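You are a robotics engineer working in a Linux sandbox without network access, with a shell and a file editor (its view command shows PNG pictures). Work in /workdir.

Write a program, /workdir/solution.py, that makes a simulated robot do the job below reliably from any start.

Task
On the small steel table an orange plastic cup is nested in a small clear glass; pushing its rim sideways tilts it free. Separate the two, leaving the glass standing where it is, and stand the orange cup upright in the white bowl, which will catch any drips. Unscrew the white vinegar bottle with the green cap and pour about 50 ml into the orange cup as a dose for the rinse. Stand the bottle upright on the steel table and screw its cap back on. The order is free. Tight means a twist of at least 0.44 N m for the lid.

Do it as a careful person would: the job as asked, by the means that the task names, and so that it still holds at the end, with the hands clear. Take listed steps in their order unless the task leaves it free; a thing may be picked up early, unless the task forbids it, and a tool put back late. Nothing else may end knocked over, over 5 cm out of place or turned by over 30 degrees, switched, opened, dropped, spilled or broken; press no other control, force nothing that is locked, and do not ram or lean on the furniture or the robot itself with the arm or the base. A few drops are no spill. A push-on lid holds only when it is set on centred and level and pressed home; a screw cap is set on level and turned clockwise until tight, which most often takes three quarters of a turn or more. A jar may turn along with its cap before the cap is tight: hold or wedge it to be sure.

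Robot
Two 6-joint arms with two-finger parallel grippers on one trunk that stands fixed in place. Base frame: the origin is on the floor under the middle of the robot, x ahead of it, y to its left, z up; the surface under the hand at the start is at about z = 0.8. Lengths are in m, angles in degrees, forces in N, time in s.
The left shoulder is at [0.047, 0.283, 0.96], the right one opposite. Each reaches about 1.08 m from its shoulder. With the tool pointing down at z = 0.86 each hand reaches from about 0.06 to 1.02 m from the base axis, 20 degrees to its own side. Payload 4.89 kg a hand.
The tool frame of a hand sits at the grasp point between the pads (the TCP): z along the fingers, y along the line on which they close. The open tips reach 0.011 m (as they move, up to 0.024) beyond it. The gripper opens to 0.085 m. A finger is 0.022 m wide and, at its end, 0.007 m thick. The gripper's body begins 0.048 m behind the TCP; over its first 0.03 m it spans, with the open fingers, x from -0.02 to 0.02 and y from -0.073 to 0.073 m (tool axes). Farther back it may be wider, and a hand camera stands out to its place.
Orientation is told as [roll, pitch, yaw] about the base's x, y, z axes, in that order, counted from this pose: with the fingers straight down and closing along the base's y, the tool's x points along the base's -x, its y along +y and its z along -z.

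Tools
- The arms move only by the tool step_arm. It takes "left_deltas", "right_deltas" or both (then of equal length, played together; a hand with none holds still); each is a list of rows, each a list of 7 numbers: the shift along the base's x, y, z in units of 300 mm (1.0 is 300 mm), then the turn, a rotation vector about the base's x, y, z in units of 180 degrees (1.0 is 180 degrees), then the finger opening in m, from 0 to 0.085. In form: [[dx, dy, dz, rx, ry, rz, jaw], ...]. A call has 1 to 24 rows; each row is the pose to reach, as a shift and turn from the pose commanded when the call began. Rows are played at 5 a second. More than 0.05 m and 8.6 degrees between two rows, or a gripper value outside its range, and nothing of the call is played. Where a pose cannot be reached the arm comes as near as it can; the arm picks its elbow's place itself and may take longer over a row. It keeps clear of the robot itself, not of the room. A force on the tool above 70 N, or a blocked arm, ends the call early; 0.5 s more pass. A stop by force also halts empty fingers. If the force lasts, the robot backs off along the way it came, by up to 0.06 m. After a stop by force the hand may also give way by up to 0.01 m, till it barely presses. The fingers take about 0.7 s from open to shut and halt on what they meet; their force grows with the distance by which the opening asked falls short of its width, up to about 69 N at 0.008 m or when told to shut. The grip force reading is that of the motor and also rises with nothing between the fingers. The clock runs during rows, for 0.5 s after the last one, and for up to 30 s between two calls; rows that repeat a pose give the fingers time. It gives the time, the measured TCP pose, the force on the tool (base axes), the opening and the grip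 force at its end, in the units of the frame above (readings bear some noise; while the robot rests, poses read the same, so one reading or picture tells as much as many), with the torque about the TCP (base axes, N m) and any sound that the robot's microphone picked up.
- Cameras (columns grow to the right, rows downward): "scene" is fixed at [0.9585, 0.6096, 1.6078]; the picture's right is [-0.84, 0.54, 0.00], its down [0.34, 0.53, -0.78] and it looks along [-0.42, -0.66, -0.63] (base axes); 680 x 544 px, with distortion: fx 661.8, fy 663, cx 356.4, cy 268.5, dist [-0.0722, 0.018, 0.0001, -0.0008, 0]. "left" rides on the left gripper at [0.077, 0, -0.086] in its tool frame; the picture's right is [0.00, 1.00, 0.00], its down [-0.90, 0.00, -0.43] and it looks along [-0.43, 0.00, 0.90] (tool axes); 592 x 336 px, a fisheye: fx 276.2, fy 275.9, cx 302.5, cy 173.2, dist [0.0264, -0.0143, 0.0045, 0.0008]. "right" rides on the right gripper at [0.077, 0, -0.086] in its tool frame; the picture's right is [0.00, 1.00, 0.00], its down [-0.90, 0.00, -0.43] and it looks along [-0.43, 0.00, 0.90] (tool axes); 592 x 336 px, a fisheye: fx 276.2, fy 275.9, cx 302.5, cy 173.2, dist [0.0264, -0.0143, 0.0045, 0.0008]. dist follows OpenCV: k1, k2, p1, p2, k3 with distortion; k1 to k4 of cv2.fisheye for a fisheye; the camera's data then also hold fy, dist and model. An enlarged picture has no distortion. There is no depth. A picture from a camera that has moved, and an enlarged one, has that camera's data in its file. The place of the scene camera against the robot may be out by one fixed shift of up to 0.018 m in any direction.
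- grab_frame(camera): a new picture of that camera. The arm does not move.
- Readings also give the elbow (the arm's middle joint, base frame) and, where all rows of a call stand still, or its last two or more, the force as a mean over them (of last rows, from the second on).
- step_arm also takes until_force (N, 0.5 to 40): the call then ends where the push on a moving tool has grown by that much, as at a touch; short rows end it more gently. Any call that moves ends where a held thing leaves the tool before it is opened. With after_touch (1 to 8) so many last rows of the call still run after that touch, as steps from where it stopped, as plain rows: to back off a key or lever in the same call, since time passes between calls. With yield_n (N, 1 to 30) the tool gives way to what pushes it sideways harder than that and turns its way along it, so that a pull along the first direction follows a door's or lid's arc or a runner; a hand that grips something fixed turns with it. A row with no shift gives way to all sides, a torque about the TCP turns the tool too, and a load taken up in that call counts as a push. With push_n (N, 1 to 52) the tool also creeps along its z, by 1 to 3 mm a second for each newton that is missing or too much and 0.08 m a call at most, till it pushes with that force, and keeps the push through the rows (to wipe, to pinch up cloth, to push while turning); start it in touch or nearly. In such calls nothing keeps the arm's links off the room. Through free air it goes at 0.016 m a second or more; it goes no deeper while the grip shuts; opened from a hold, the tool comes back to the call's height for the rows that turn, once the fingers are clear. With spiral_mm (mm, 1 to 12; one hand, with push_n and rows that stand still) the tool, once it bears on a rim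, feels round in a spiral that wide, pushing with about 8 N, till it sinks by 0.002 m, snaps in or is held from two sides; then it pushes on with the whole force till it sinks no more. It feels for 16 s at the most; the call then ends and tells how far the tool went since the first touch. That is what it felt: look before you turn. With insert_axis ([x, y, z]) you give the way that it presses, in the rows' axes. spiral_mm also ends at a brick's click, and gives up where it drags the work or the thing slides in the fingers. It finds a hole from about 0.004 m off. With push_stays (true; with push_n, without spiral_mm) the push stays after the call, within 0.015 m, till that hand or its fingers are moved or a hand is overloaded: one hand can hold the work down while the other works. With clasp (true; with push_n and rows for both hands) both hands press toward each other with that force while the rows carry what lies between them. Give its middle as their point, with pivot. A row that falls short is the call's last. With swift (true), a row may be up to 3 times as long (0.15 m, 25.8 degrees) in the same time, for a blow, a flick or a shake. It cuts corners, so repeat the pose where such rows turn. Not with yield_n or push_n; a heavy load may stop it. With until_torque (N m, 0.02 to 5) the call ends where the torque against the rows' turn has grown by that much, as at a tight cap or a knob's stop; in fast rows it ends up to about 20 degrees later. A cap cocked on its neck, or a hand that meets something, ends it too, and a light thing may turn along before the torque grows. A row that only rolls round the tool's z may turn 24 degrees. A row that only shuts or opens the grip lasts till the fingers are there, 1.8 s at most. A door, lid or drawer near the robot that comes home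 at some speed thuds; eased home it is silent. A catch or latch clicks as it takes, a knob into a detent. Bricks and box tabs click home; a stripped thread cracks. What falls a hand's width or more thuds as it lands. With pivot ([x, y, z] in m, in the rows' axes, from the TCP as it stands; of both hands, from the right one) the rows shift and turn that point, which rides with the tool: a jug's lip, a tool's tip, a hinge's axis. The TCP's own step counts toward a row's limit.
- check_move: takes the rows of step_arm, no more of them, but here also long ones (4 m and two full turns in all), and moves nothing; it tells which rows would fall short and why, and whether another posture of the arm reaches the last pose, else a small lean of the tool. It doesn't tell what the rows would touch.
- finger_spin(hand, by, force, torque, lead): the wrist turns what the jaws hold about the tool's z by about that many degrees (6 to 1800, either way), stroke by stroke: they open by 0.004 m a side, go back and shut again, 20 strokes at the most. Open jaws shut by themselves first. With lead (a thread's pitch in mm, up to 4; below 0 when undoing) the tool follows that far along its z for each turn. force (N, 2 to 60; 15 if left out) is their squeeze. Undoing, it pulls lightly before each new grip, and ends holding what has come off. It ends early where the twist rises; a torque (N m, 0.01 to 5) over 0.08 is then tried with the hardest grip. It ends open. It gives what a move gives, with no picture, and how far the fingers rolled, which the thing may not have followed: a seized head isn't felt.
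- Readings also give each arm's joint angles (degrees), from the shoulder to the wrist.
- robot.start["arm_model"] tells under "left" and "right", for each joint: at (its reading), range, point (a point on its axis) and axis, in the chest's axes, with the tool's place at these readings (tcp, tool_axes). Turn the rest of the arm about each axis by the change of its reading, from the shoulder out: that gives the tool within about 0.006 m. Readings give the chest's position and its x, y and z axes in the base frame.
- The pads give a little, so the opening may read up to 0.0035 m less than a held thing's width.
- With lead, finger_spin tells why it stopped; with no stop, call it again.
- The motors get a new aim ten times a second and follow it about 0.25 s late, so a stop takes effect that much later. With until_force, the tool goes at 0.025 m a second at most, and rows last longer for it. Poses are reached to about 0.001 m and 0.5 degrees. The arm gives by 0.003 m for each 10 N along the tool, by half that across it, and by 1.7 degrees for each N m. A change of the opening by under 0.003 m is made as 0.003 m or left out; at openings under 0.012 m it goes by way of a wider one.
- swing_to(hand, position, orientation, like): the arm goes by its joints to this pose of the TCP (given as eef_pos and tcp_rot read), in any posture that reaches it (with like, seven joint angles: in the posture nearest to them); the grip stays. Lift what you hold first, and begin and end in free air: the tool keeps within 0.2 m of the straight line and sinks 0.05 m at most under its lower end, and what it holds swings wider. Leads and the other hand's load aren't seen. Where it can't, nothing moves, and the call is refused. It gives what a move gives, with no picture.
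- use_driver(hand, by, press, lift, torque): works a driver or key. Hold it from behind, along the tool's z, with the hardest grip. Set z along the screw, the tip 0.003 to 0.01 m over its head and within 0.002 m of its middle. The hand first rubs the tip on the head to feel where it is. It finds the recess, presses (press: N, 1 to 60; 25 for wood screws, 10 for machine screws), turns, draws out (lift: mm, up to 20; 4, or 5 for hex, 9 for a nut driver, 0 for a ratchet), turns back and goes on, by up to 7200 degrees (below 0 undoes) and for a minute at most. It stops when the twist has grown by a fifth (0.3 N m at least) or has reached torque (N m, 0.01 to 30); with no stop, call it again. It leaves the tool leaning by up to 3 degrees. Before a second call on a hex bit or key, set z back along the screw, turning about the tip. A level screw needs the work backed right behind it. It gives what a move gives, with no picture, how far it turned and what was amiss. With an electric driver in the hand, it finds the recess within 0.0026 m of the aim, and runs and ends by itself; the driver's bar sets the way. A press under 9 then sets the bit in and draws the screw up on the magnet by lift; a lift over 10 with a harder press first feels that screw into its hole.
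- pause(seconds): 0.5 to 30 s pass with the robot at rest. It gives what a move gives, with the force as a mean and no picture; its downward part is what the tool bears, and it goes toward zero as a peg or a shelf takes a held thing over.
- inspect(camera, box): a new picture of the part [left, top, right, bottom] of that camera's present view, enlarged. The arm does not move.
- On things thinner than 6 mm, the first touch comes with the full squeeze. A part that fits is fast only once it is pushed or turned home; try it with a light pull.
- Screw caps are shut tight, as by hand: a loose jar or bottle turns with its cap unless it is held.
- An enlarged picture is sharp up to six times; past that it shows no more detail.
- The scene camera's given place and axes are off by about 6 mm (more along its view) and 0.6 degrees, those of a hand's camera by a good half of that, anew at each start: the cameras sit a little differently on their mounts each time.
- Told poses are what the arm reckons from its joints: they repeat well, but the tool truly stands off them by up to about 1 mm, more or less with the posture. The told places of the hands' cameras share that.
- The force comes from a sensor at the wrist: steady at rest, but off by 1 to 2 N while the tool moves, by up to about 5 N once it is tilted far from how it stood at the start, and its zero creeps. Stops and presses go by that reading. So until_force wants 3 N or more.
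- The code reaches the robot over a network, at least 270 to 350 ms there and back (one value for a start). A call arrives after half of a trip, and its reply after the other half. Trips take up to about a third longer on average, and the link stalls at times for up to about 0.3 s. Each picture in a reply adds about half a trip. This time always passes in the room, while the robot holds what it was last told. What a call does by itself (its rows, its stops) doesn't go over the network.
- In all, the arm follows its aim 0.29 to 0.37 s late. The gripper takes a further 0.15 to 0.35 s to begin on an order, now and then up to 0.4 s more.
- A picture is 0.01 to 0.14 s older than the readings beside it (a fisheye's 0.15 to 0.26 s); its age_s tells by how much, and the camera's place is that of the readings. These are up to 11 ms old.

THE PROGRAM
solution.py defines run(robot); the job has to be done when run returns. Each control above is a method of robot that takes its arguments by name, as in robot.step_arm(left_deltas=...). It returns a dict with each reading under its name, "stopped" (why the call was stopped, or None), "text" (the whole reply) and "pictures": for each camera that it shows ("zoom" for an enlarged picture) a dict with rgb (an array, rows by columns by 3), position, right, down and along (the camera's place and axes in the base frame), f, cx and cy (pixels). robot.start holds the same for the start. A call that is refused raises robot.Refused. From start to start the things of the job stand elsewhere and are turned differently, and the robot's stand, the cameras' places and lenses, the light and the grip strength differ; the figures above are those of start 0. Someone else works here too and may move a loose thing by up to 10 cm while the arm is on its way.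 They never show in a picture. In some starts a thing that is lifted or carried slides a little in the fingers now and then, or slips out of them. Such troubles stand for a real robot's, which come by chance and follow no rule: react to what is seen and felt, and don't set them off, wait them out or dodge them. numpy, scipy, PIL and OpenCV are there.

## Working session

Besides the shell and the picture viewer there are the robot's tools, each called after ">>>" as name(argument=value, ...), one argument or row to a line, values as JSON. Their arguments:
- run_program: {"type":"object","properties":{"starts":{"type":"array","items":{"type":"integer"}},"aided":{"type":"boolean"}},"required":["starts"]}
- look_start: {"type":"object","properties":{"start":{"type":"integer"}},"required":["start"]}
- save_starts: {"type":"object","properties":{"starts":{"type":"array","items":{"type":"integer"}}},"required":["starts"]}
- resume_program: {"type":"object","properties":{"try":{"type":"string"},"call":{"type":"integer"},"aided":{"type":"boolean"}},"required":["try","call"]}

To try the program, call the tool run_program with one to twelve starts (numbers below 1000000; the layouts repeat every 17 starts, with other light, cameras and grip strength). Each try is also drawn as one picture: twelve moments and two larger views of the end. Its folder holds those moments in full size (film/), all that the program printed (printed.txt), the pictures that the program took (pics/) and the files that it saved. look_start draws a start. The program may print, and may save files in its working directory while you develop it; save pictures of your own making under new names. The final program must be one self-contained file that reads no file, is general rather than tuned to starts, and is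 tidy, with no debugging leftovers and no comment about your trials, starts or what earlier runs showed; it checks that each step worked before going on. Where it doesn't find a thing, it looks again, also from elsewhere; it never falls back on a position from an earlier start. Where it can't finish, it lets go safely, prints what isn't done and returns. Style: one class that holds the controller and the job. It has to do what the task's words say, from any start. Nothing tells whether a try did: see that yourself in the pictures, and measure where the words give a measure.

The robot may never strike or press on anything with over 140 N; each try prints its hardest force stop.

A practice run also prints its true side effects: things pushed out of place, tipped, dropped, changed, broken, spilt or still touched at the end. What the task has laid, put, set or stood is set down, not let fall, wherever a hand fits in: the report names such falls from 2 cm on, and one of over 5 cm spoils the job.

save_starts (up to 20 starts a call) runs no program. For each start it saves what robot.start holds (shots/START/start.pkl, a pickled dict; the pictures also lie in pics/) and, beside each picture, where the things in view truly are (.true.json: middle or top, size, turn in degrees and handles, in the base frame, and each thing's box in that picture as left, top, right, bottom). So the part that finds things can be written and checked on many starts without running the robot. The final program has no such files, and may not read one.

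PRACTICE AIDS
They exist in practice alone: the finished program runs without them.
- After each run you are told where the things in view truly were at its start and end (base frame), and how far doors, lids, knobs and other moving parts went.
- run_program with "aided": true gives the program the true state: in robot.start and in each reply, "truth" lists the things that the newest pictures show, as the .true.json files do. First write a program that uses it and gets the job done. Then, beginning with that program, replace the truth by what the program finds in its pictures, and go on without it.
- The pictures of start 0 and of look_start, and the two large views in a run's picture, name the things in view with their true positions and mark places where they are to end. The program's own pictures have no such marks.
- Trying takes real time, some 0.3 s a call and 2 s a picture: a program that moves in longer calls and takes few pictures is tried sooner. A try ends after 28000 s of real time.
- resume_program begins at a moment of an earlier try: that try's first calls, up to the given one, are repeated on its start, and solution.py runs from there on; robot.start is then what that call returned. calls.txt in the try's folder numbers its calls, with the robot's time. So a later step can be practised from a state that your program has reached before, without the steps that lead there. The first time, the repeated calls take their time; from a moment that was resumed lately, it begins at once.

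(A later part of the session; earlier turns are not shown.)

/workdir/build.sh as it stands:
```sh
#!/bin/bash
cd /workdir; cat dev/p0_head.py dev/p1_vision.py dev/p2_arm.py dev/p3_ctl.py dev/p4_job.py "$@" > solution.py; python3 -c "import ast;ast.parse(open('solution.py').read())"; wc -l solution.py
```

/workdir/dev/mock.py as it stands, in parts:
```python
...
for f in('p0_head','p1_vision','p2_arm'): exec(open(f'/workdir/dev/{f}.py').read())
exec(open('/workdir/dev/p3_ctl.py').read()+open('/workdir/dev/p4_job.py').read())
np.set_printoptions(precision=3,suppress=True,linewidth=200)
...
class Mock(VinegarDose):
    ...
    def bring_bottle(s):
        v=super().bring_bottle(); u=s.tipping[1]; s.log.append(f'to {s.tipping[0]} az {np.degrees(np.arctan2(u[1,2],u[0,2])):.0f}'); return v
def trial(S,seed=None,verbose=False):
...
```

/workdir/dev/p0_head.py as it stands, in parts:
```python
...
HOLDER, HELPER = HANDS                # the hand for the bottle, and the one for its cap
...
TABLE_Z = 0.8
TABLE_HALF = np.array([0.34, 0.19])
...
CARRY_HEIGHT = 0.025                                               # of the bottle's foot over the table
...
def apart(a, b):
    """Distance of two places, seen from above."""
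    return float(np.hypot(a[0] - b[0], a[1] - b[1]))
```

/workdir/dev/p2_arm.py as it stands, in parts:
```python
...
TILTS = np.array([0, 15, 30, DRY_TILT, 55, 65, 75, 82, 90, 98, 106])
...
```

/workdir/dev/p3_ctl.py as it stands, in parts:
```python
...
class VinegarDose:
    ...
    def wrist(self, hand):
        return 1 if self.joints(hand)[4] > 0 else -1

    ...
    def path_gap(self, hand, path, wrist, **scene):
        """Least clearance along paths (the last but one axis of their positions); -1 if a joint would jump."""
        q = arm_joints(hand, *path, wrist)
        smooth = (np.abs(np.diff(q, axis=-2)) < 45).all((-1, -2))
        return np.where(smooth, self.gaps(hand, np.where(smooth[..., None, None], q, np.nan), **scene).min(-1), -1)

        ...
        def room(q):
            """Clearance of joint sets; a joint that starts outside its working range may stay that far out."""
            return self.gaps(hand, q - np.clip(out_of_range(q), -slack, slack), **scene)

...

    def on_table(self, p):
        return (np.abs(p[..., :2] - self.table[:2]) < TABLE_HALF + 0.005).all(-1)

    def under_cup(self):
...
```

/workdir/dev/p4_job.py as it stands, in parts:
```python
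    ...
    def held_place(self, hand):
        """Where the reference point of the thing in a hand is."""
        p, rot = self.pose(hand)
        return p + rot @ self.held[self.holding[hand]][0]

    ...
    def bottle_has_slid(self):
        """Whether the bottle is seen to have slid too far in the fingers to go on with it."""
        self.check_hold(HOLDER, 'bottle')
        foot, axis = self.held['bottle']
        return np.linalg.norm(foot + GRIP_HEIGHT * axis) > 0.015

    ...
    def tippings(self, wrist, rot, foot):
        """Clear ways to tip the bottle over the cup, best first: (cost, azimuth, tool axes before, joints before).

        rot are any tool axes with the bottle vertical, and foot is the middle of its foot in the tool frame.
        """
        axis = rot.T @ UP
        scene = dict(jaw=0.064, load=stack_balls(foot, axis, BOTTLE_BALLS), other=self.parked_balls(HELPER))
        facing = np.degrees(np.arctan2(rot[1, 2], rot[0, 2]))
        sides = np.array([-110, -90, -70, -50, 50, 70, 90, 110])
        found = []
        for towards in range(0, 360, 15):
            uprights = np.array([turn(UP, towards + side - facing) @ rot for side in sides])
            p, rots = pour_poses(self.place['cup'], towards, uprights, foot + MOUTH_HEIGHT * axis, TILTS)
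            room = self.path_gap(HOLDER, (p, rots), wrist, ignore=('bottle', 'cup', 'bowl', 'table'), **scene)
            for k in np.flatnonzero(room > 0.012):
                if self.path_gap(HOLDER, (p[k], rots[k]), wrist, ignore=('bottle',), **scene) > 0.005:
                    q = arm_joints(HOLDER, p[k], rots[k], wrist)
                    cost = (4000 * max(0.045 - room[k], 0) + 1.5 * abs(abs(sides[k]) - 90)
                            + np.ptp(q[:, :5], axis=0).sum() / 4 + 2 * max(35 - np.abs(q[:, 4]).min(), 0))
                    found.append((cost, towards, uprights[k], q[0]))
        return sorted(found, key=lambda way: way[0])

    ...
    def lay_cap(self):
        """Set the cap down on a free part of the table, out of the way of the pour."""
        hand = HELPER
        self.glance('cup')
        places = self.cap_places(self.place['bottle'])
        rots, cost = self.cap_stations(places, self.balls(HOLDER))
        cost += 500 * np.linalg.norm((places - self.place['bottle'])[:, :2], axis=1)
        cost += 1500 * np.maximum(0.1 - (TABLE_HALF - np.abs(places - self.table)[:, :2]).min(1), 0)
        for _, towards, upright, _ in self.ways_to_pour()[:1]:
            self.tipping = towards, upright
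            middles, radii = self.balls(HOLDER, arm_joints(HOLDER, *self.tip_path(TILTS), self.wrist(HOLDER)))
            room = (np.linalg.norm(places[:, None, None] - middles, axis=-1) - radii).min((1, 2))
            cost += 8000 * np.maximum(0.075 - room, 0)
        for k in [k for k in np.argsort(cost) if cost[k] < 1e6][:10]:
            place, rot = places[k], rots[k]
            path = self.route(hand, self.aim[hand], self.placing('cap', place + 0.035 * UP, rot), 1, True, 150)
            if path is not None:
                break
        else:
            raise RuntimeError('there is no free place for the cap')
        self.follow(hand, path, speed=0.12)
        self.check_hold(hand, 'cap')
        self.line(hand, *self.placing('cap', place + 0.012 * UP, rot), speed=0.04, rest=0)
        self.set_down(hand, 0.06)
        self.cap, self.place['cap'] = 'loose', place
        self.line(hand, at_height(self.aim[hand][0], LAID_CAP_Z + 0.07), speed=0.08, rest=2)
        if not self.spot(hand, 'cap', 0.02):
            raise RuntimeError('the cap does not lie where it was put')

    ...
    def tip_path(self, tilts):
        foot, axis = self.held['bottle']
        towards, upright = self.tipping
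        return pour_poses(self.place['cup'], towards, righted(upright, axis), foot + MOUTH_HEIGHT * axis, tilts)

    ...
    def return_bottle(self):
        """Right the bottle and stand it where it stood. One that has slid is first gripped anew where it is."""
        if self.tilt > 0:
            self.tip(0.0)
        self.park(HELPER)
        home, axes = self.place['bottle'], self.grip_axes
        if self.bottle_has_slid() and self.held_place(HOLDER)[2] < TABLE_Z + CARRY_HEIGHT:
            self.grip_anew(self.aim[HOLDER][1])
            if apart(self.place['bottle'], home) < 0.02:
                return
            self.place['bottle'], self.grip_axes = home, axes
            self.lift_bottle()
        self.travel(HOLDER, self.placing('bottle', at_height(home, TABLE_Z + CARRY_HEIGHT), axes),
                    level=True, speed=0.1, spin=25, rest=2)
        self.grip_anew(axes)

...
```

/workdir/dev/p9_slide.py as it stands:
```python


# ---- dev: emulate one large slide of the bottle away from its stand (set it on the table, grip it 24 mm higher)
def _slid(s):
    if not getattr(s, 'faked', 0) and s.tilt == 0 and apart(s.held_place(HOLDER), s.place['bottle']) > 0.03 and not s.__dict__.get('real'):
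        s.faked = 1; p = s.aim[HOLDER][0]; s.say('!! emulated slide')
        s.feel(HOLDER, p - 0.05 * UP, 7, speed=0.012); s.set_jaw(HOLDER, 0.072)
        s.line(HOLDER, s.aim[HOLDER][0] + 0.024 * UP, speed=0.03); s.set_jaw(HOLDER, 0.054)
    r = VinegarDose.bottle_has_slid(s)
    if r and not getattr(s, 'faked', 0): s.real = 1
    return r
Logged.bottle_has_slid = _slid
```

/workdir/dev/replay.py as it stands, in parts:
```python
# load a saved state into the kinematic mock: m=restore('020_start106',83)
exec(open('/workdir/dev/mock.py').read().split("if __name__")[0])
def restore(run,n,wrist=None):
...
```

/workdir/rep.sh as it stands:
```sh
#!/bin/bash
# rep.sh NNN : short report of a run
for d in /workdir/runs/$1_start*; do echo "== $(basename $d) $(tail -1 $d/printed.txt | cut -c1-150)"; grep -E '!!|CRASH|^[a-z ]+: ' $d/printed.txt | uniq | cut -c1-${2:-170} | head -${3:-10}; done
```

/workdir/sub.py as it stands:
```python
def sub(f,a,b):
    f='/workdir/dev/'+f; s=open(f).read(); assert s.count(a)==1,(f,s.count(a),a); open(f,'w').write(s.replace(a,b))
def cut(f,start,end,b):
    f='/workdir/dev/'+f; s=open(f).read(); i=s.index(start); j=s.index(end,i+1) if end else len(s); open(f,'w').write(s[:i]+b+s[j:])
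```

View /workdir/runs/027_start210/film.png

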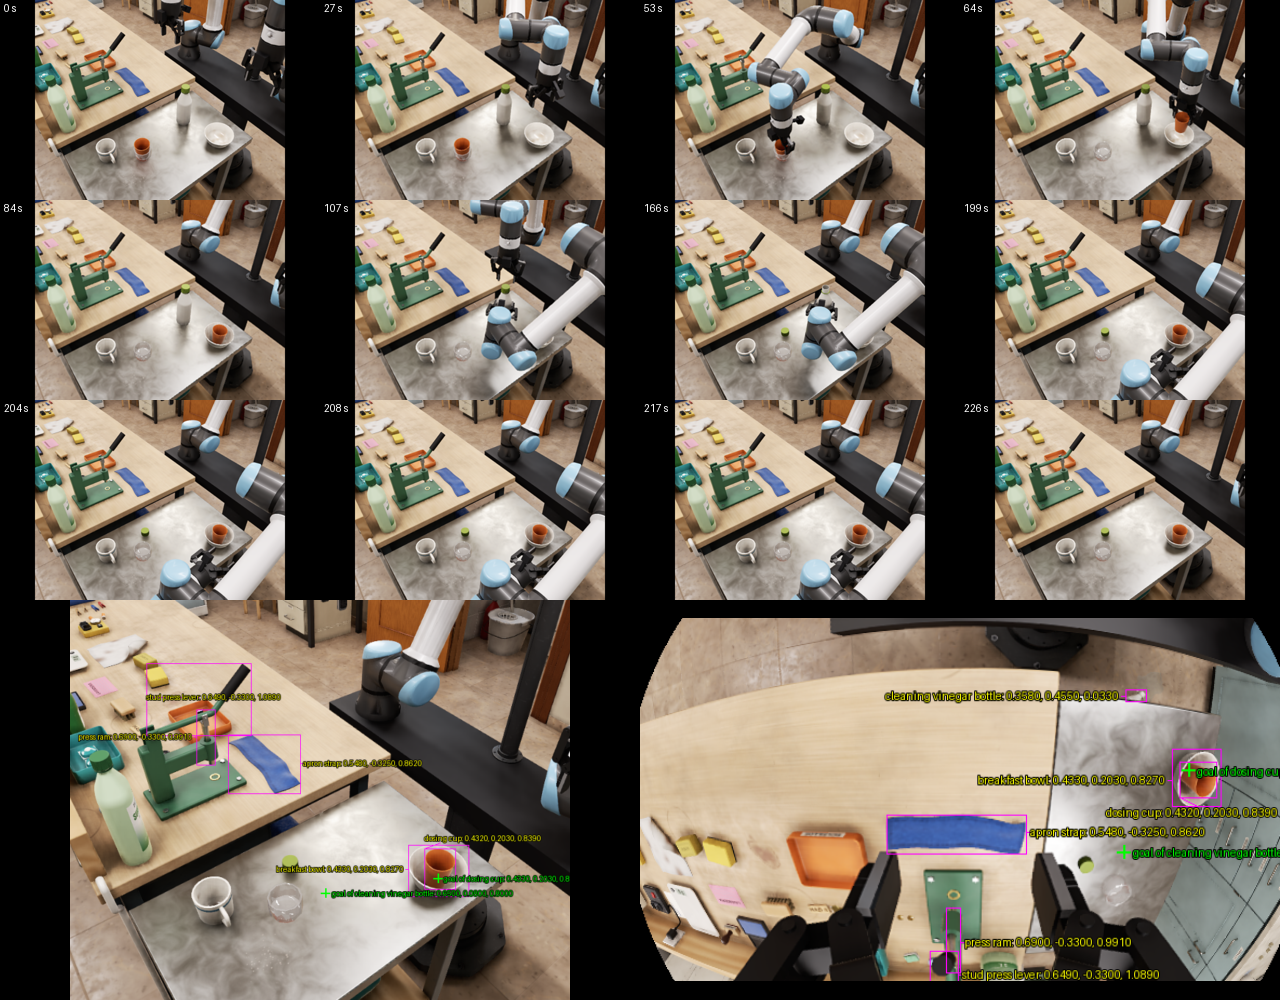

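```bash
cd /workdir && python3 - <<'E'
from sub import *
sub('p3_ctl.py','''    def on_table(self, p):
        return (np.abs(p[..., :2] - self.table[:2]) < TABLE_HALF + 0.005).all(-1)
''','''    def inset(self, p):
        """How far places lie inside the table's edges."""
        return (TABLE_HALF - np.abs(p[..., :2] - self.table[:2])).min(-1)

    def on_table(self, p):
        return self.inset(p) > -0.005
''')
f='p4_job.py'
sub(f,"0.1 - (TABLE_HALF - np.abs(places - self.table)[:, :2]).min(1), 0)","0.1 - self.inset(places), 0)")
sub(f,"""        home, axes = self.place['bottle'], self.grip_axes
        if self.bottle_has_slid() and self.held_place(HOLDER)[2] < TABLE_Z + CARRY_HEIGHT:
""","""        home, axes, slid = self.place['bottle'], self.grip_axes, self.bottle_has_slid()
        foot = self.held_place(HOLDER)
        if slid and foot[2] < TABLE_Z + CARRY_HEIGHT and (self.inset(foot) > 0.045 or apart(foot, home) < 0.005):
""")
sub(f,'''"""Right the bottle and stand it where it stood. One that has slid is first gripped anew where it is."""''',
 '''"""Right the bottle and stand it where it stood; if it has slid over the table, first grip it anew there."""''')
s=open('dev/mock.py').read()
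if 'inset' not in s:
    s=s.replace("""s.log.append(f'to {s.tipping[0]} az""","""s.log.append(f'inset {s.inset(s.held_place(HOLDER)):.3f} to {s.tipping[0]} az""")
    open('dev/mock.py','w').write(s)
E
cat > mk.sh <<'E'
(OMP_NUM_THREADS=1 python3 dev/mock.py 0 1 2 3 4 5 6 7 8 > /tmp/m1.txt 2>&1 &  OMP_NUM_THREADS=1 python3 dev/mock.py 9 10 11 12 13 14 15 16 > /tmp/m2.txt 2>&1; wait); cat /tmp/m1.txt /tmp/m2.txt | grep -v "^The orange" | sed 's/None.*\] ok/ok/' | cut -c1-170
E
bash mk.sh
```

```text
0 ok | cup:l lean 0 w-1 az 10 dip 5 (1.3s) cap [ 0.137 -0.055] inset 0.134 to 75 az 5 | t 397 calls 210 cpu 4
1 ok | cup:l lean 0 w1 az -110 dip 5 (1.5s) cap [ 0.05  -0.135] inset 0.044 to 315 az -115 | t 386 calls 206 cpu 4
2 ok | cup:l lean 0 w-1 az -50 dip 5 (1.1s) cap [0.134 0.167] inset 0.163 to 270 az -20 | t 395 calls 211 cpu 4
3 ok | cup:r lean 0 w-1 az -10 dip 5 (1.0s) cap [ 0.16  -0.133] inset 0.176 to 60 az -10 | t 394 calls 212 cpu 4
4 ok | cup:l lean 0 none w1 az -140 dip 5 (1.2s) MOVE [0.4  0.13] w1 az -140 dip 5 (1.1s) cap [ 0.2   -0.128] inset 0.153 to 285 az -145 | t 431 calls 230 cpu 6
5 ok | cup:r lean 0 w-1 az -50 dip 5 (1.2s) cap [ 0.173 -0.027] inset 0.175 to 45 az -25 | t 394 calls 211 cpu 4
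6 ok | cup:l lean 0 w1 az -140 dip 5 (1.2s) cap [ 0.199 -0.042] inset -0.051 to 255 az -175 | t 396 calls 210 cpu 4
7 ok | cup:r lean 0 w-1 az -30 dip 5 (1.2s) cap [0.182 0.011] inset 0.159 to 60 az -10 | t 403 calls 217 cpu 4
8 ok | cup:l lean 0 w1 az -140 dip 5 (0.9s) cap [ 0.267 -0.051] inset 0.169 to 300 az -130 | t 388 calls 209 cpu 3
9 ok | cup:l lean 0 w-1 az -10 dip 5 (1.3s) cap [0.143 0.158] inset 0.080 to 75 az 5 | t 406 calls 215 cpu 4
10 ok | cup:l lean 0 w1 az -130 dip 5 (1.2s) cap [-0.057 -0.126] inset 0.099 to 300 az -130 | t 384 calls 208 cpu 4
11 ok | cup:r lean 0 w1 az -130 dip 5 (1.5s) cap [ 0.017 -0.139] inset -0.027 to 255 az -175 | t 390 calls 206 cpu 6
12 ok | cup:l lean 0 w1 az -130 dip 5 (1.2s) cap [ 0.16  -0.079] inset 0.062 to 285 az -145 | t 387 calls 207 cpu 4
13 ok | cup:r lean 0 w1 az -140 dip 5 (1.2s) cap [ 0.067 -0.149] inset 0.129 to 270 az -160 | t 384 calls 206 cpu 5
14 ok | cup:l lean 0 w1 az -130 dip 5 (1.3s) cap [-0.082 -0.099] inset 0.079 to 315 az -115 | t 383 calls 206 cpu 4
15 ok | cup:l lean 0 w1 az -130 dip 5 (1.3s) cap [ 0.165 -0.082] inset 0.186 to 300 az -130 | t 392 calls 210 cpu 4
16 ok | cup:l lean 0 w1 az -140 dip 5 (0.9s) cap [ 0.225 -0.008] inset 0.087 to 300 az -130 | t 385 calls 208 cpu 3
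```

```bash
cd /workdir && python3 - <<'E'
from sub import *
f='p4_job.py'
sub(f,"""                    cost = (4000 * max(0.045 - room[k], 0) + 1.5 * abs(abs(sides[k]) - 90)
""","""                    overhang = max(0.05 - self.inset(p[k, 0]), 0)
                    cost = (4000 * max(0.045 - room[k], 0) + 2000 * overhang + 1.5 * abs(abs(sides[k]) - 90)
""")
s=open('dev/mock.py').read()
s=s.replace("""s.log.append(f'inset {s.inset(s.held_place(HOLDER)):.3f} to""","""s.log.append(f'room {s.path_gap(HOLDER,s.tip_path(TILTS),s.wrist(HOLDER),ignore=("bottle","cup","bowl","table","other arm")):.3f} inset {s.inset(s.held_place(HOLDER)):.3f} to""")
open('dev/mock.py','w').write(s)
E
bash mk.sh
```

```text
0 ok | cup:l lean 0 w-1 az 10 dip 5 (1.5s) cap [ 0.137 -0.055] room 0.070 inset 0.134 to 75 az 5 | t 397 calls 210 cpu 4
1 ok | cup:l lean 0 w1 az -110 dip 5 (1.0s) cap [ 0.05  -0.135] room 0.070 inset 0.069 to 330 az -100 | t 385 calls 206 cpu 3
2 ok | cup:l lean 0 w-1 az -50 dip 5 (0.8s) cap [0.134 0.167] room 0.049 inset 0.163 to 270 az -20 | t 395 calls 211 cpu 3
3 ok | cup:r lean 0 w-1 az -10 dip 5 (0.9s) cap [ 0.16  -0.133] room 0.054 inset 0.176 to 60 az -10 | t 394 calls 212 cpu 3
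4 ok | cup:l lean 0 none w1 az -140 dip 5 (0.7s) MOVE [0.4  0.13] w1 az -140 dip 5 (0.8s) cap [ 0.2   -0.128] room 0.060 inset 0.153 to 285 az -145 | t 431 calls 230 cpu 
5 ok | cup:r lean 0 w-1 az -50 dip 5 (0.9s) cap [ 0.173 -0.027] room 0.044 inset 0.175 to 45 az -25 | t 394 calls 211 cpu 3
6 ok | cup:l lean 0 w1 az -140 dip 5 (1.3s) cap [ 0.199 -0.042] room 0.070 inset 0.128 to 150 az -140 | t 382 calls 206 cpu 4
7 ok | cup:r lean 0 w-1 az -30 dip 5 (0.7s) cap [0.182 0.011] room 0.057 inset 0.159 to 60 az -10 | t 403 calls 217 cpu 3
8 ok | cup:l lean 0 w1 az -140 dip 5 (0.7s) cap [ 0.267 -0.051] room 0.070 inset 0.169 to 300 az -130 | t 388 calls 209 cpu 3
9 ok | cup:l lean 0 w-1 az -10 dip 5 (1.4s) cap [0.143 0.158] room 0.058 inset 0.080 to 75 az 5 | t 406 calls 215 cpu 4
10 ok | cup:l lean 0 w1 az -130 dip 5 (1.0s) cap [-0.057 -0.126] room 0.070 inset 0.099 to 300 az -130 | t 384 calls 208 cpu 3
11 ok | cup:r lean 0 w1 az -140 dip 5 (1.3s) cap [ 0.069 -0.139] room 0.056 inset 0.177 to 135 az -155 | t 397 calls 208 cpu 5
12 ok | cup:l lean 0 w1 az -130 dip 5 (1.2s) cap [ 0.16  -0.079] room 0.070 inset 0.062 to 285 az -145 | t 387 calls 207 cpu 4
13 ok | cup:r lean 0 w1 az -140 dip 5 (1.0s) cap [ 0.067 -0.149] room 0.070 inset 0.129 to 270 az -160 | t 384 calls 206 cpu 4
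14 ok | cup:l lean 0 w1 az -130 dip 5 (1.0s) cap [-0.082 -0.099] room 0.070 inset 0.079 to 315 az -115 | t 383 calls 206 cpu 4
15 ok | cup:l lean 0 w1 az -130 dip 5 (1.2s) cap [ 0.165 -0.082] room 0.042 inset 0.186 to 300 az -130 | t 392 calls 210 cpu 4
16 ok | cup:l lean 0 w1 az -140 dip 5 (0.9s) cap [ 0.225 -0.008] room 0.070 inset 0.087 to 300 az -130 | t 385 calls 208 cpu 3
```

```bash
cd /workdir && ./build.sh dev/p9_log.py dev/p9_slide.py
```

```text
1937 solution.py
```

>>> run_program(
  starts=[210,113,205],
  aided=true,
)

```text
start 210: the program ran to its end; ended at 428 s after 229 calls; force stops 0; side effects: none; picture: runs/028_start210/film.png
truly, at the start (base frame, m): dosing cup middle [0.739, 0.07, 0.843], turned 90.0 degrees; breakfast bowl middle [0.433, 0.203, 0.827], turned 15.0 degrees; cleaning vinegar bottle middle [0.477, 0.018, 0.904], turned -10.0 degrees; ware table top [0.65, 0.08, 0.8], turned 90.0 degrees; lid middle [0.477, 0.018, 1.0], turned -10.0 degrees; stud press lever middle [0.649, -0.33, 1.089], turned to -0.0 degrees (shut 0.0, open 19.0); press ram middle [0.69, -0.33, 0.991], slid to -0.0 (shut 0.0, open 0.042); apron strap middle [0.548, -0.325, 0.862], its own corners [[0.586, -0.459, 0.861], [0.594, -0.199, 0.861], [0.523, -0.193, 0.861], [0.514, -0.451, 0.862]], 100% lying open
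truly, at the end (base frame, m): dosing cup middle [0.432, 0.203, 0.839], turned 105.0 degrees; breakfast bowl middle [0.433, 0.203, 0.827], turned 15.0 degrees; cleaning vinegar bottle middle [0.477, 0.02, 0.904], turned -6.0 degrees; ware table top [0.65, 0.08, 0.8], turned 90.0 degrees; stud press lever middle [0.649, -0.33, 1.089], turned to -0.0 degrees (shut 0.0, open 19.0); lid middle [0.477, 0.02, 1.0], turned -41.0 degrees; press ram middle [0.69, -0.33, 0.991], slid to -0.0 (shut 0.0, open 0.042); apron strap middle [0.548, -0.325, 0.862], its own corners [[0.586, -0.459, 0.861], [0.594, -0.199, 0.861], [0.523, -0.193, 0.861], [0.514, -0.451, 0.862]], 100% lying open
truly, parts that move: stud press lever turns from 0 (shut) to 19 (open) degrees: -0 at the start, -0 to -0 on the way, -0 at the end; press ram slides from 0 (shut) to 42 (open) mm: -0 at the start, -0 to -0 on the way, -0 at the end
d pose is now the measured one'} [0.4755, 0.0194, 1.016] 0.0357 [0.476, 0.02, 1.004] | rolled None
[219 376 r1804] tighten
[222 409 r1881]    stop: the twist at the wrist rose to the torque asked for | heard: None
[222 409 r1881]     finger_spin {'time': 409.3, 'fingers rolled': 257.0, 'strokes': 4} [0.4761, 0.0201, 1.0127] 0.0527 [0.476, 0.02, 1.001] | rolled 257.0
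[224 412 r1890]    see bottle right 0.02 [0.476  0.0207 1.    ] sc 1.00 dz -0.1 err [-1.   0.7]
[224 412 r1890] let_go right
[225 416 r1899] let_go left
The orange cup holds about 52 ml.
                                                                                                                                                                                                                                                                                                                                                                                                                                                                                                                                                                                                                                                                                                                                                                                                                                                                                                                                                                                                                                                                                                                                                                                                                                                                                                                                                                                                                                                                                                                                                                                                                                                                                                                                                                                                                                                                                                                                                                            |
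END [] poured 51.8 t 428 calls 229 cpu 12

start 113: the program ran to its end; ended at 425 s after 231 calls; force stops 0; side effects: none; picture: runs/028_start113/film.png
truly, at the start (base frame, m): dosing cup middle [0.78, -0.03, 0.843], turned 90.0 degrees; breakfast bowl middle [0.414, 0.079, 0.827], turned -57.0 degrees; cleaning vinegar bottle middle [0.583, 0.119, 0.904], turned -120.0 degrees; ware table top [0.6, -0.02, 0.8], turned 90.0 degrees; lid middle [0.583, 0.119, 1.0], turned -120.0 degrees; stud press lever middle [0.599, -0.43, 1.089], turned to -0.0 degrees (shut 0.0, open 19.0); press ram middle [0.64, -0.43, 0.991], slid to -0.0 (shut 0.0, open 0.042)
truly, at the end (base frame, m): dosing cup middle [0.418, 0.076, 0.839], turned 127.0 degrees; breakfast bowl middle [0.414, 0.079, 0.827], turned -57.0 degrees; cleaning vinegar bottle middle [0.583, 0.117, 0.904], turned -125.0 degrees; ware table top [0.6, -0.02, 0.8], turned 90.0 degrees; stud press lever middle [0.599, -0.43, 1.089], turned to -0.0 degrees (shut 0.0, open 19.0); lid middle [0.583, 0.117, 1.0], turned -54.0 degrees; press ram middle [0.64, -0.43, 0.991], slid to -0.0 (shut 0.0, open 0.042); apron strap middle [0.498, -0.425, 0.862], its own corners [[0.536, -0.559, 0.861], [0.544, -0.299, 0.861], [0.473, -0.293, 0.861], [0.464, -0.551, 0.862]], 100% lying open
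truly, parts that move: stud press lever turns from 0 (shut) to 19 (open) degrees: -0 at the start, -0 to -0 on the way, -0 at the end; press ram slides from 0 (shut) to 42 (open) mm: -0 at the start, -0 to -0 on the way, -0 at the end
6 (right hand): the force on the tool changed by as much as was asked; the commanded | heard: None
[221 375 r1774] tighten
[224 407 r1847]    stop: the twist at the wrist rose to the torque asked for | heard: None
[224 407 r1847]     finger_spin {'time': 406.6, 'fingers rolled': 259.0, 'strokes': 4} [0.5841, 0.1173, 1.0129] 0.0519 [0.584, 0.117, 1.001] | rolled 259.0
[226 409 r1858]    see bottle right 0.02 [0.5839 0.1164 1.    ] sc 0.99 dz 1.0 err [-0.1 -0.6]
[226 409 r1858] let_go right
[227 414 r1870] let_go left
The orange cup holds about 52 ml.
                                                                                                                                                                                                                                                                                                                                                                                                                                                                                                                                                                                                                                                                                                                                                                                                                                                                                                                                                                                                                                                                                                                                                                                                                                                                                                                                                                                                                                                                                                                                                                                                                                                                        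                                                                                                                                                                                                                                                                                                    |
END [] poured 51.8 t 425 calls 231 cpu 13

start 205: the program ran to its end; ended at 449 s after 245 calls; force stops 0; side effects: none; picture: runs/028_start205/film.png
truly, at the start (base frame, m): dosing cup middle [0.74, 0.211, 0.843], turned 90.0 degrees; breakfast bowl middle [0.582, 0.14, 0.827], turned 32.0 degrees; cleaning vinegar bottle middle [0.316, 0.163, 0.904], turned 33.0 degrees; ware table top [0.6, 0.08, 0.8], turned 90.0 degrees; lid middle [0.316, 0.163, 1.0], turned 33.0 degrees; stud press lever middle [0.599, -0.33, 1.089], turned to -0.0 degrees (shut 0.0, open 19.0); press ram middle [0.64, -0.33, 0.991], slid to -0.0 (shut 0.0, open 0.042); apron strap middle [0.498, -0.325, 0.862], its own corners [[0.536, -0.459, 0.861], [0.544, -0.199, 0.861], [0.473, -0.193, 0.861], [0.464, -0.451, 0.862]], 100% lying open
truly, at the end (base frame, m): dosing cup middle [0.583, 0.14, 0.839], turned 74.0 degrees; breakfast bowl middle [0.582, 0.14, 0.827], turned 32.0 degrees; cleaning vinegar bottle middle [0.315, 0.163, 0.904], turned 24.0 degrees; ware table top [0.6, 0.08, 0.8], turned 90.0 degrees; stud press lever middle [0.599, -0.33, 1.089], turned to -0.0 degrees (shut 0.0, open 19.0); lid middle [0.315, 0.163, 1.0], turned 116.0 degrees; press ram middle [0.64, -0.33, 0.991], slid to -0.0 (shut 0.0, open 0.042); apron strap middle [0.498, -0.325, 0.862], its own corners [[0.536, -0.459, 0.861], [0.544, -0.199, 0.861], [0.473, -0.193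, 0.861], [0.464, -0.451, 0.862]], 100% lying open
truly, parts that move: stud press lever turns from 0 (shut) to 19 (open) degrees: -0 at the start, -0 to -0 on the way, -0 at the end; press ram slides from 0 (shut) to 42 (open) mm: -0 at the start, -0 to -0 on the way, -0 at the end
ded pose is now the measured one'} [0.3148, 0.165, 1.0162] 0.0348 [0.315, 0.164, 1.004] | rolled None
[235 397 r1878] tighten
[238 429 r1954]    stop: the twist at the wrist rose to the torque asked for | heard: None
[238 429 r1954]     finger_spin {'time': 429.2, 'fingers rolled': 259.0, 'strokes': 4} [0.3146, 0.1641, 1.0123] 0.052 [0.315, 0.163, 1.001] | rolled 259.0
[240 432 r1965]    see bottle right 0.02 [0.3155 0.1641 1.    ] sc 0.99 dz 0.5 err [0.5 1.1]
[240 432 r1965] let_go right
[241 437 r1976] let_go left
The orange cup holds about 51 ml.
                                                                                                                                                                                                                                                                                                                                                                                                                                                                                                                                                                                                                                                                                                                                                                                                                                                                                                                                                                                                                                                                                                                                                                                                                                                                                                                                                                                                                                                                                                                                                                                                                     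                                                                                                                                                                                                                                                                                                                                                       |
END [] poured 51.3 t 449 calls 245 cpu 12
```

```bash
cd /workdir; ./rep.sh 028 150 14; for s in 210 113 205; do echo == $s; grep ' ml ' runs/028_start$s/printed.txt | awk '{printf "%s/%s/%s ", $5,$7,$9} END{print ""}' | cut -c1-900; grep 'hold bottle' runs/028_start$s/printed.txt | sed 's/ w 0.*tilt \([0-9.]*\) err/ t\1 err/; s/true in.*//' | cut -c1-110 | tail -12; done
```

```text
== 028_start113 END [] poured 51.8 t 425 calls 231 cpu 13
[35 68 r196]  !! slid cup [ 0.6 -1.5 -1.5] tilt 3
[74 174 r553]   !! emulated slide
[79 183 r584]   !! slid bottle [-24.2   0.5   2.5] tilt 0
[79 183 r584]   !! raised RuntimeError('the bottle has slid in the fingers')
[79 183 r584]  !! raised RuntimeError('the bottle has slid in the fingers')
pour: the bottle has slid in the fingers
[79 183 r584] !! recover
[82 186 r598] !! after {'bottle': ([0.505, -0.011, 0.904], 0, 82), 'cup': ([0.418, 0.076, 0.839], 0, 82), 'cap': ([0.641, -0.036, 0.811], 0, 82)}
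== 028_start205 END [] poured 51.3 t 449 calls 245 cpu 12
[84 187 r587]   !! emulated slide
[89 197 r622]   !! slid bottle [-24.   -0.7   1.7] tilt 0
[89 197 r622]   !! raised RuntimeError('the bottle has slid in the fingers')
[89 197 r622]  !! raised RuntimeError('the bottle has slid in the fingers')
pour: the bottle has slid in the fingers
[89 197 r622] !! recover
[92 200 r635] !! after {'bottle': ([0.498, 0.225, 0.904], 0, 92), 'cup': ([0.583, 0.14, 0.839], 0, 92), 'cap': ([0.434, 0.069, 0.811], 0, 92)}
== 028_start210 END [] poured 51.8 t 428 calls 229 cpu 12
[76 173 r572]   !! emulated slide
[81 183 r601]   !! slid bottle [-23.6  -0.5   2.7] tilt 0
[81 183 r601]   !! raised RuntimeError('the bottle has slid in the fingers')
[81 183 r601]  !! raised RuntimeError('the bottle has slid in the fingers')
pour: the bottle has slid in the fingers
[81 183 r601] !! recover
[84 186 r615] !! after {'bottle': ([0.539, 0.142, 0.904], 0, 84), 'cup': ([0.432, 0.203, 0.839], 0, 84), 'cap': ([0.666, -0.025, 0.811], 0, 84)}
== 210
238.1/50.0/0.0 240.4/53.0/0.0 242.2/56.0/0.0 244.0/58.9/0.0 246.3/61.7/0.0 248.1/64.2/0.0 249.8/66.6/0.0 252.2/68.8/0.0 253.9/70.8/0.0 255.7/72.7/0.0 258.1/74.5/0.0 259.9/76.1/0.0 261.6/77.6/0.0 264.0/79.1/0.0 265.7/80.5/0.0 267.5/81.9/0.0 269.9/83.3/0.0 271.6/84.7/0.0 273.4/86.1/0.0 275.8/87.5/0.0 277.6/88.9/1.0 279.4/88.9/15.9 281.4/88.9/24.9 283.3/88.9/28.8 285.1/89.3/31.4 287.0/89.3/34.0 288.9/89.3/34.9 290.7/89.7/36.3 292.6/89.7/41.8 294.5/89.7/43.2 296.3/89.9/44.1 298.2/89.9/48.9 302.7/81.9/51.8 
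[103 218 r706]      hold bottle [0. 0. 0.] t0.0 err [-0.8 -0.1  0. ] true tilt 0 
[105 222 r715]      hold bottle [ 0.2  0.  -0. ] t0.1 err [-0.9 -0.2 -0.2] true tilt 0 
[107 226 r727]     hold bottle [ 0.5  0.  -0. ] t0.1 err [-0.4 -0.6  0.6] true tilt 0 
[111 236 r760]    hold bottle [-0.2  0.   0. ] t43.8 err [-0.9 -0.6  0.1] true tilt 44 
[114 238 r771]    hold bottle [0. 0. 0.] t49.8 err [-0.6 -0.6 -0.3] true tilt 50 
[121 244 r794]    hold bottle [ 0.2  0.  -0. ] t59.1 err [0.2 0.1 0.3] true tilt 59 
[128 250 r818]    hold bottle [-0.2  0.   0. ] t66.4 err [-0.5 -0.8  0.1] true tilt 67 
[135 256 r839]    hold bottle [-0.2  0.   0. ] t72.4 err [-0.4 -1.1  0. ] true tilt 73 
[142 262 r861]    hold bottle [-0.2  0.   0. ] t77.5 err [-0.  -0.7  0.2] true tilt 78 
[149 268 r887]    hold bottle [ 0.2  0.  -0. ] t81.6 err [ 0.1 -1.2 -0.3] true tilt 82 
[156 273 r929]    hold bottle [-0.2  0.   0. ] t86.0 err [-0.1 -0.2  0.5] true tilt 86 
[189 315 r1625]    hold bottle [ 0.2  0.  -0. ] t0.1 err [-0.3 -0.2  0.3] true tilt 0 
== 113
240.7/50.0/0.0 242.8/53.0/0.0 244.6/56.0/0.0 246.3/58.9/0.0 248.6/61.7/0.0 250.3/64.2/0.0 252.0/66.6/0.0 254.2/68.8/0.0 255.9/70.8/0.0 257.7/72.7/0.0 259.9/74.5/0.0 261.5/76.1/0.0 263.2/77.6/0.0 265.4/79.1/0.0 267.1/80.5/0.0 268.9/81.9/0.0 271.1/83.3/0.0 272.8/84.7/0.0 274.4/86.1/0.0 276.7/87.5/0.0 278.5/88.9/5.1 280.4/88.9/21.6 282.2/88.9/30.1 284.1/88.9/33.1 285.8/89.2/33.6 287.7/89.2/34.5 289.5/89.2/35.8 291.2/89.6/37.2 293.0/89.6/41.8 294.9/89.6/43.2 296.6/89.8/44.6 298.4/89.8/48.9 302.9/81.8/51.8 
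[101 217 r687]      hold bottle [0. 0. 0.] t0.0 err [-0.2 -0.3  0. ] true tilt 0 
[103 221 r696]      hold bottle [ 0.2  0.  -0. ] t0.1 err [-0.  -0.3 -0.4] true tilt 0 
[105 225 r710]     hold bottle [-0.5  0.   0. ] t0.1 err [-0.3 -0.3  0.5] true tilt 0 
[110 239 r751]    hold bottle [ 0.2  0.  -0. ] t44.0 err [ 0.   0.1 -0.3] true tilt 44 
[113 241 r761]    hold bottle [0. 0. 0.] t50.0 err [ 0.  -0.1 -0.1] true tilt 50 
[120 246 r783]    hold bottle [-0.2  0.   0. ] t59.0 err [ 0.3 -0.3 -0.4] true tilt 59 
[127 252 r805]    hold bottle [0. 0. 0.] t66.4 err [-0.5 -1.1 -0.7] true tilt 66 
[134 258 r828]    hold bottle [-0.2  0.   0. ] t72.5 err [-0.2 -0.7 -0.6] true tilt 72 
[141 263 r848]    hold bottle [ 0.2  0.  -0. ] t77.6 err [-0.4 -0.9  0. ] true tilt 77 
[148 269 r868]    hold bottle [0. 0. 0.] t81.9 err [-0.3 -0.9  0. ] true tilt 82 
[155 274 r906]    hold bottle [-0.2  0.   0. ] t86.0 err [ 0.1 -0.8  0.6] true tilt 86 
[189 319 r1591]    hold bottle [ 0.7  0.  -0.1] t0.3 err [-0.3 -0.   0.5] true tilt 1 
== 205
253.1/50.0/0.0 255.5/53.0/0.0 257.4/56.0/0.0 259.1/58.9/0.0 261.5/61.7/0.0 263.3/64.2/0.0 265.1/66.6/0.0 267.4/68.8/0.0 269.3/70.8/0.0 271.0/72.7/0.0 273.4/74.5/0.0 275.2/76.1/0.0 277.0/77.6/0.0 279.2/79.1/0.0 281.0/80.5/0.0 282.7/81.9/0.0 285.0/83.3/0.0 286.9/84.7/0.0 288.7/86.1/0.0 291.2/87.5/0.0 292.9/88.9/0.0 294.6/90.3/1.0 296.6/90.3/13.1 298.5/90.3/15.5 300.3/90.8/22.0 302.2/90.8/26.2 304.3/90.8/27.9 306.1/91.3/29.2 308.0/91.3/34.9 309.9/91.3/36.3 311.7/91.6/36.7 313.7/91.6/37.6 315.6/91.6/39.9 317.6/91.6/40.9 319.3/91.9/41.8 321.3/91.9/47.0 325.9/83.9/51.3 
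[111 232 r720]      hold bottle [0. 0. 0.] t0.0 err [0.7 0.6 0. ] true tilt 0 
[113 236 r729]      hold bottle [0. 0. 0.] t0.0 err [ 1.   0.7 -0.1] true tilt 0 
[115 241 r744]     hold bottle [ 0.5  0.  -0. ] t0.4 err [1.3 1.4 0.3] true tilt 1 
[119 251 r774]    hold bottle [-1.   0.   0.1] t43.7 err [0.5 1.3 0.1] true tilt 44 
[122 253 r784]    hold bottle [ 0.2  0.  -0. ] t49.8 err [ 0.6  1.2 -0.2] true tilt 50 
[129 259 r806]    hold bottle [ 0.2  0.  -0. ] t59.0 err [-0.1  0.6 -0.3] true tilt 59 
[136 265 r828]    hold bottle [-1.   0.   0.1] t66.8 err [0.3 0.5 0.6] true tilt 67 
[143 271 r851]    hold bottle [ 0.2  0.  -0. ] t72.8 err [ 0.3  0.8 -0. ] true tilt 73 
[150 277 r872]    hold bottle [-0.2  0.   0. ] t77.6 err [ 0.6  1.  -0. ] true tilt 78 
[157 283 r891]    hold bottle [ 0.7  0.  -0.1] t81.8 err [1.  0.7 0.2] true tilt 82 
[164 289 r931]    hold bottle [-0.2  0.   0. ] t86.2 err [ 0.2  0.8 -0.3] true tilt 86 
[205 338 r1728]    hold bottle [ 0.7  0.  -0.1] t0.4 err [ 0.8  1.  -0.3] true tilt 0 
```

```bash
cd /workdir && ./build.sh && python3 - <<'E'
import ast,re
s=open('/workdir/solution.py').read(); t=ast.parse(s)
names=[]
for n in ast.walk(t):
    if isinstance(n,(ast.FunctionDef,ast.ClassDef)): names.append(n.name)
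    if isinstance(n,ast.Name) and isinstance(n.ctx,ast.Store): names.append(n.id)
    if isinstance(n,ast.Attribute) and isinstance(n.ctx,ast.Store): names.append(n.attr)
    if isinstance(n,ast.arg): names.append(n.arg)
print('unused:',[n for n in set(names) if len(re.findall(r'\b'+n+r'\b',s))<2])
for f in ast.walk(t):
    if isinstance(f,ast.FunctionDef):
        st={n.id for n in ast.walk(f) if isinstance(n,ast.Name) and isinstance(n.ctx,ast.Store)}|{a.arg for a in f.args.args}
        ld={n.id for n in ast.walk(f) if isinstance(n,ast.Name) and isinstance(n.ctx,ast.Load)}
        u=st-ld-{'_','self'}
        if u: print(f.name,u)
print('classes',[n.name for n in t.body if isinstance(n,ast.ClassDef)],'long',[i for i,l in enumerate(s.split('\n'),1) if len(l)>120])
E
grep -n -i "open(\|pickle\|truth\|trial\|start [0-9]\|debug\|print(" solution.py; md5sum solution.py; cp solution.py solution_029.py
```

```text
1831 solution.py
unused: ['__init__']
classes ['VinegarDose'] long []
1807:            print(f"{step.__name__.replace('_', ' ')}: {trouble}")
1825:        print(f'The orange cup holds about {self.poured:.0f} ml.')
1827:            print('Not done:', part)
64c78c1f8a55f3f798aa2b6250cbcc9f  solution.py
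```

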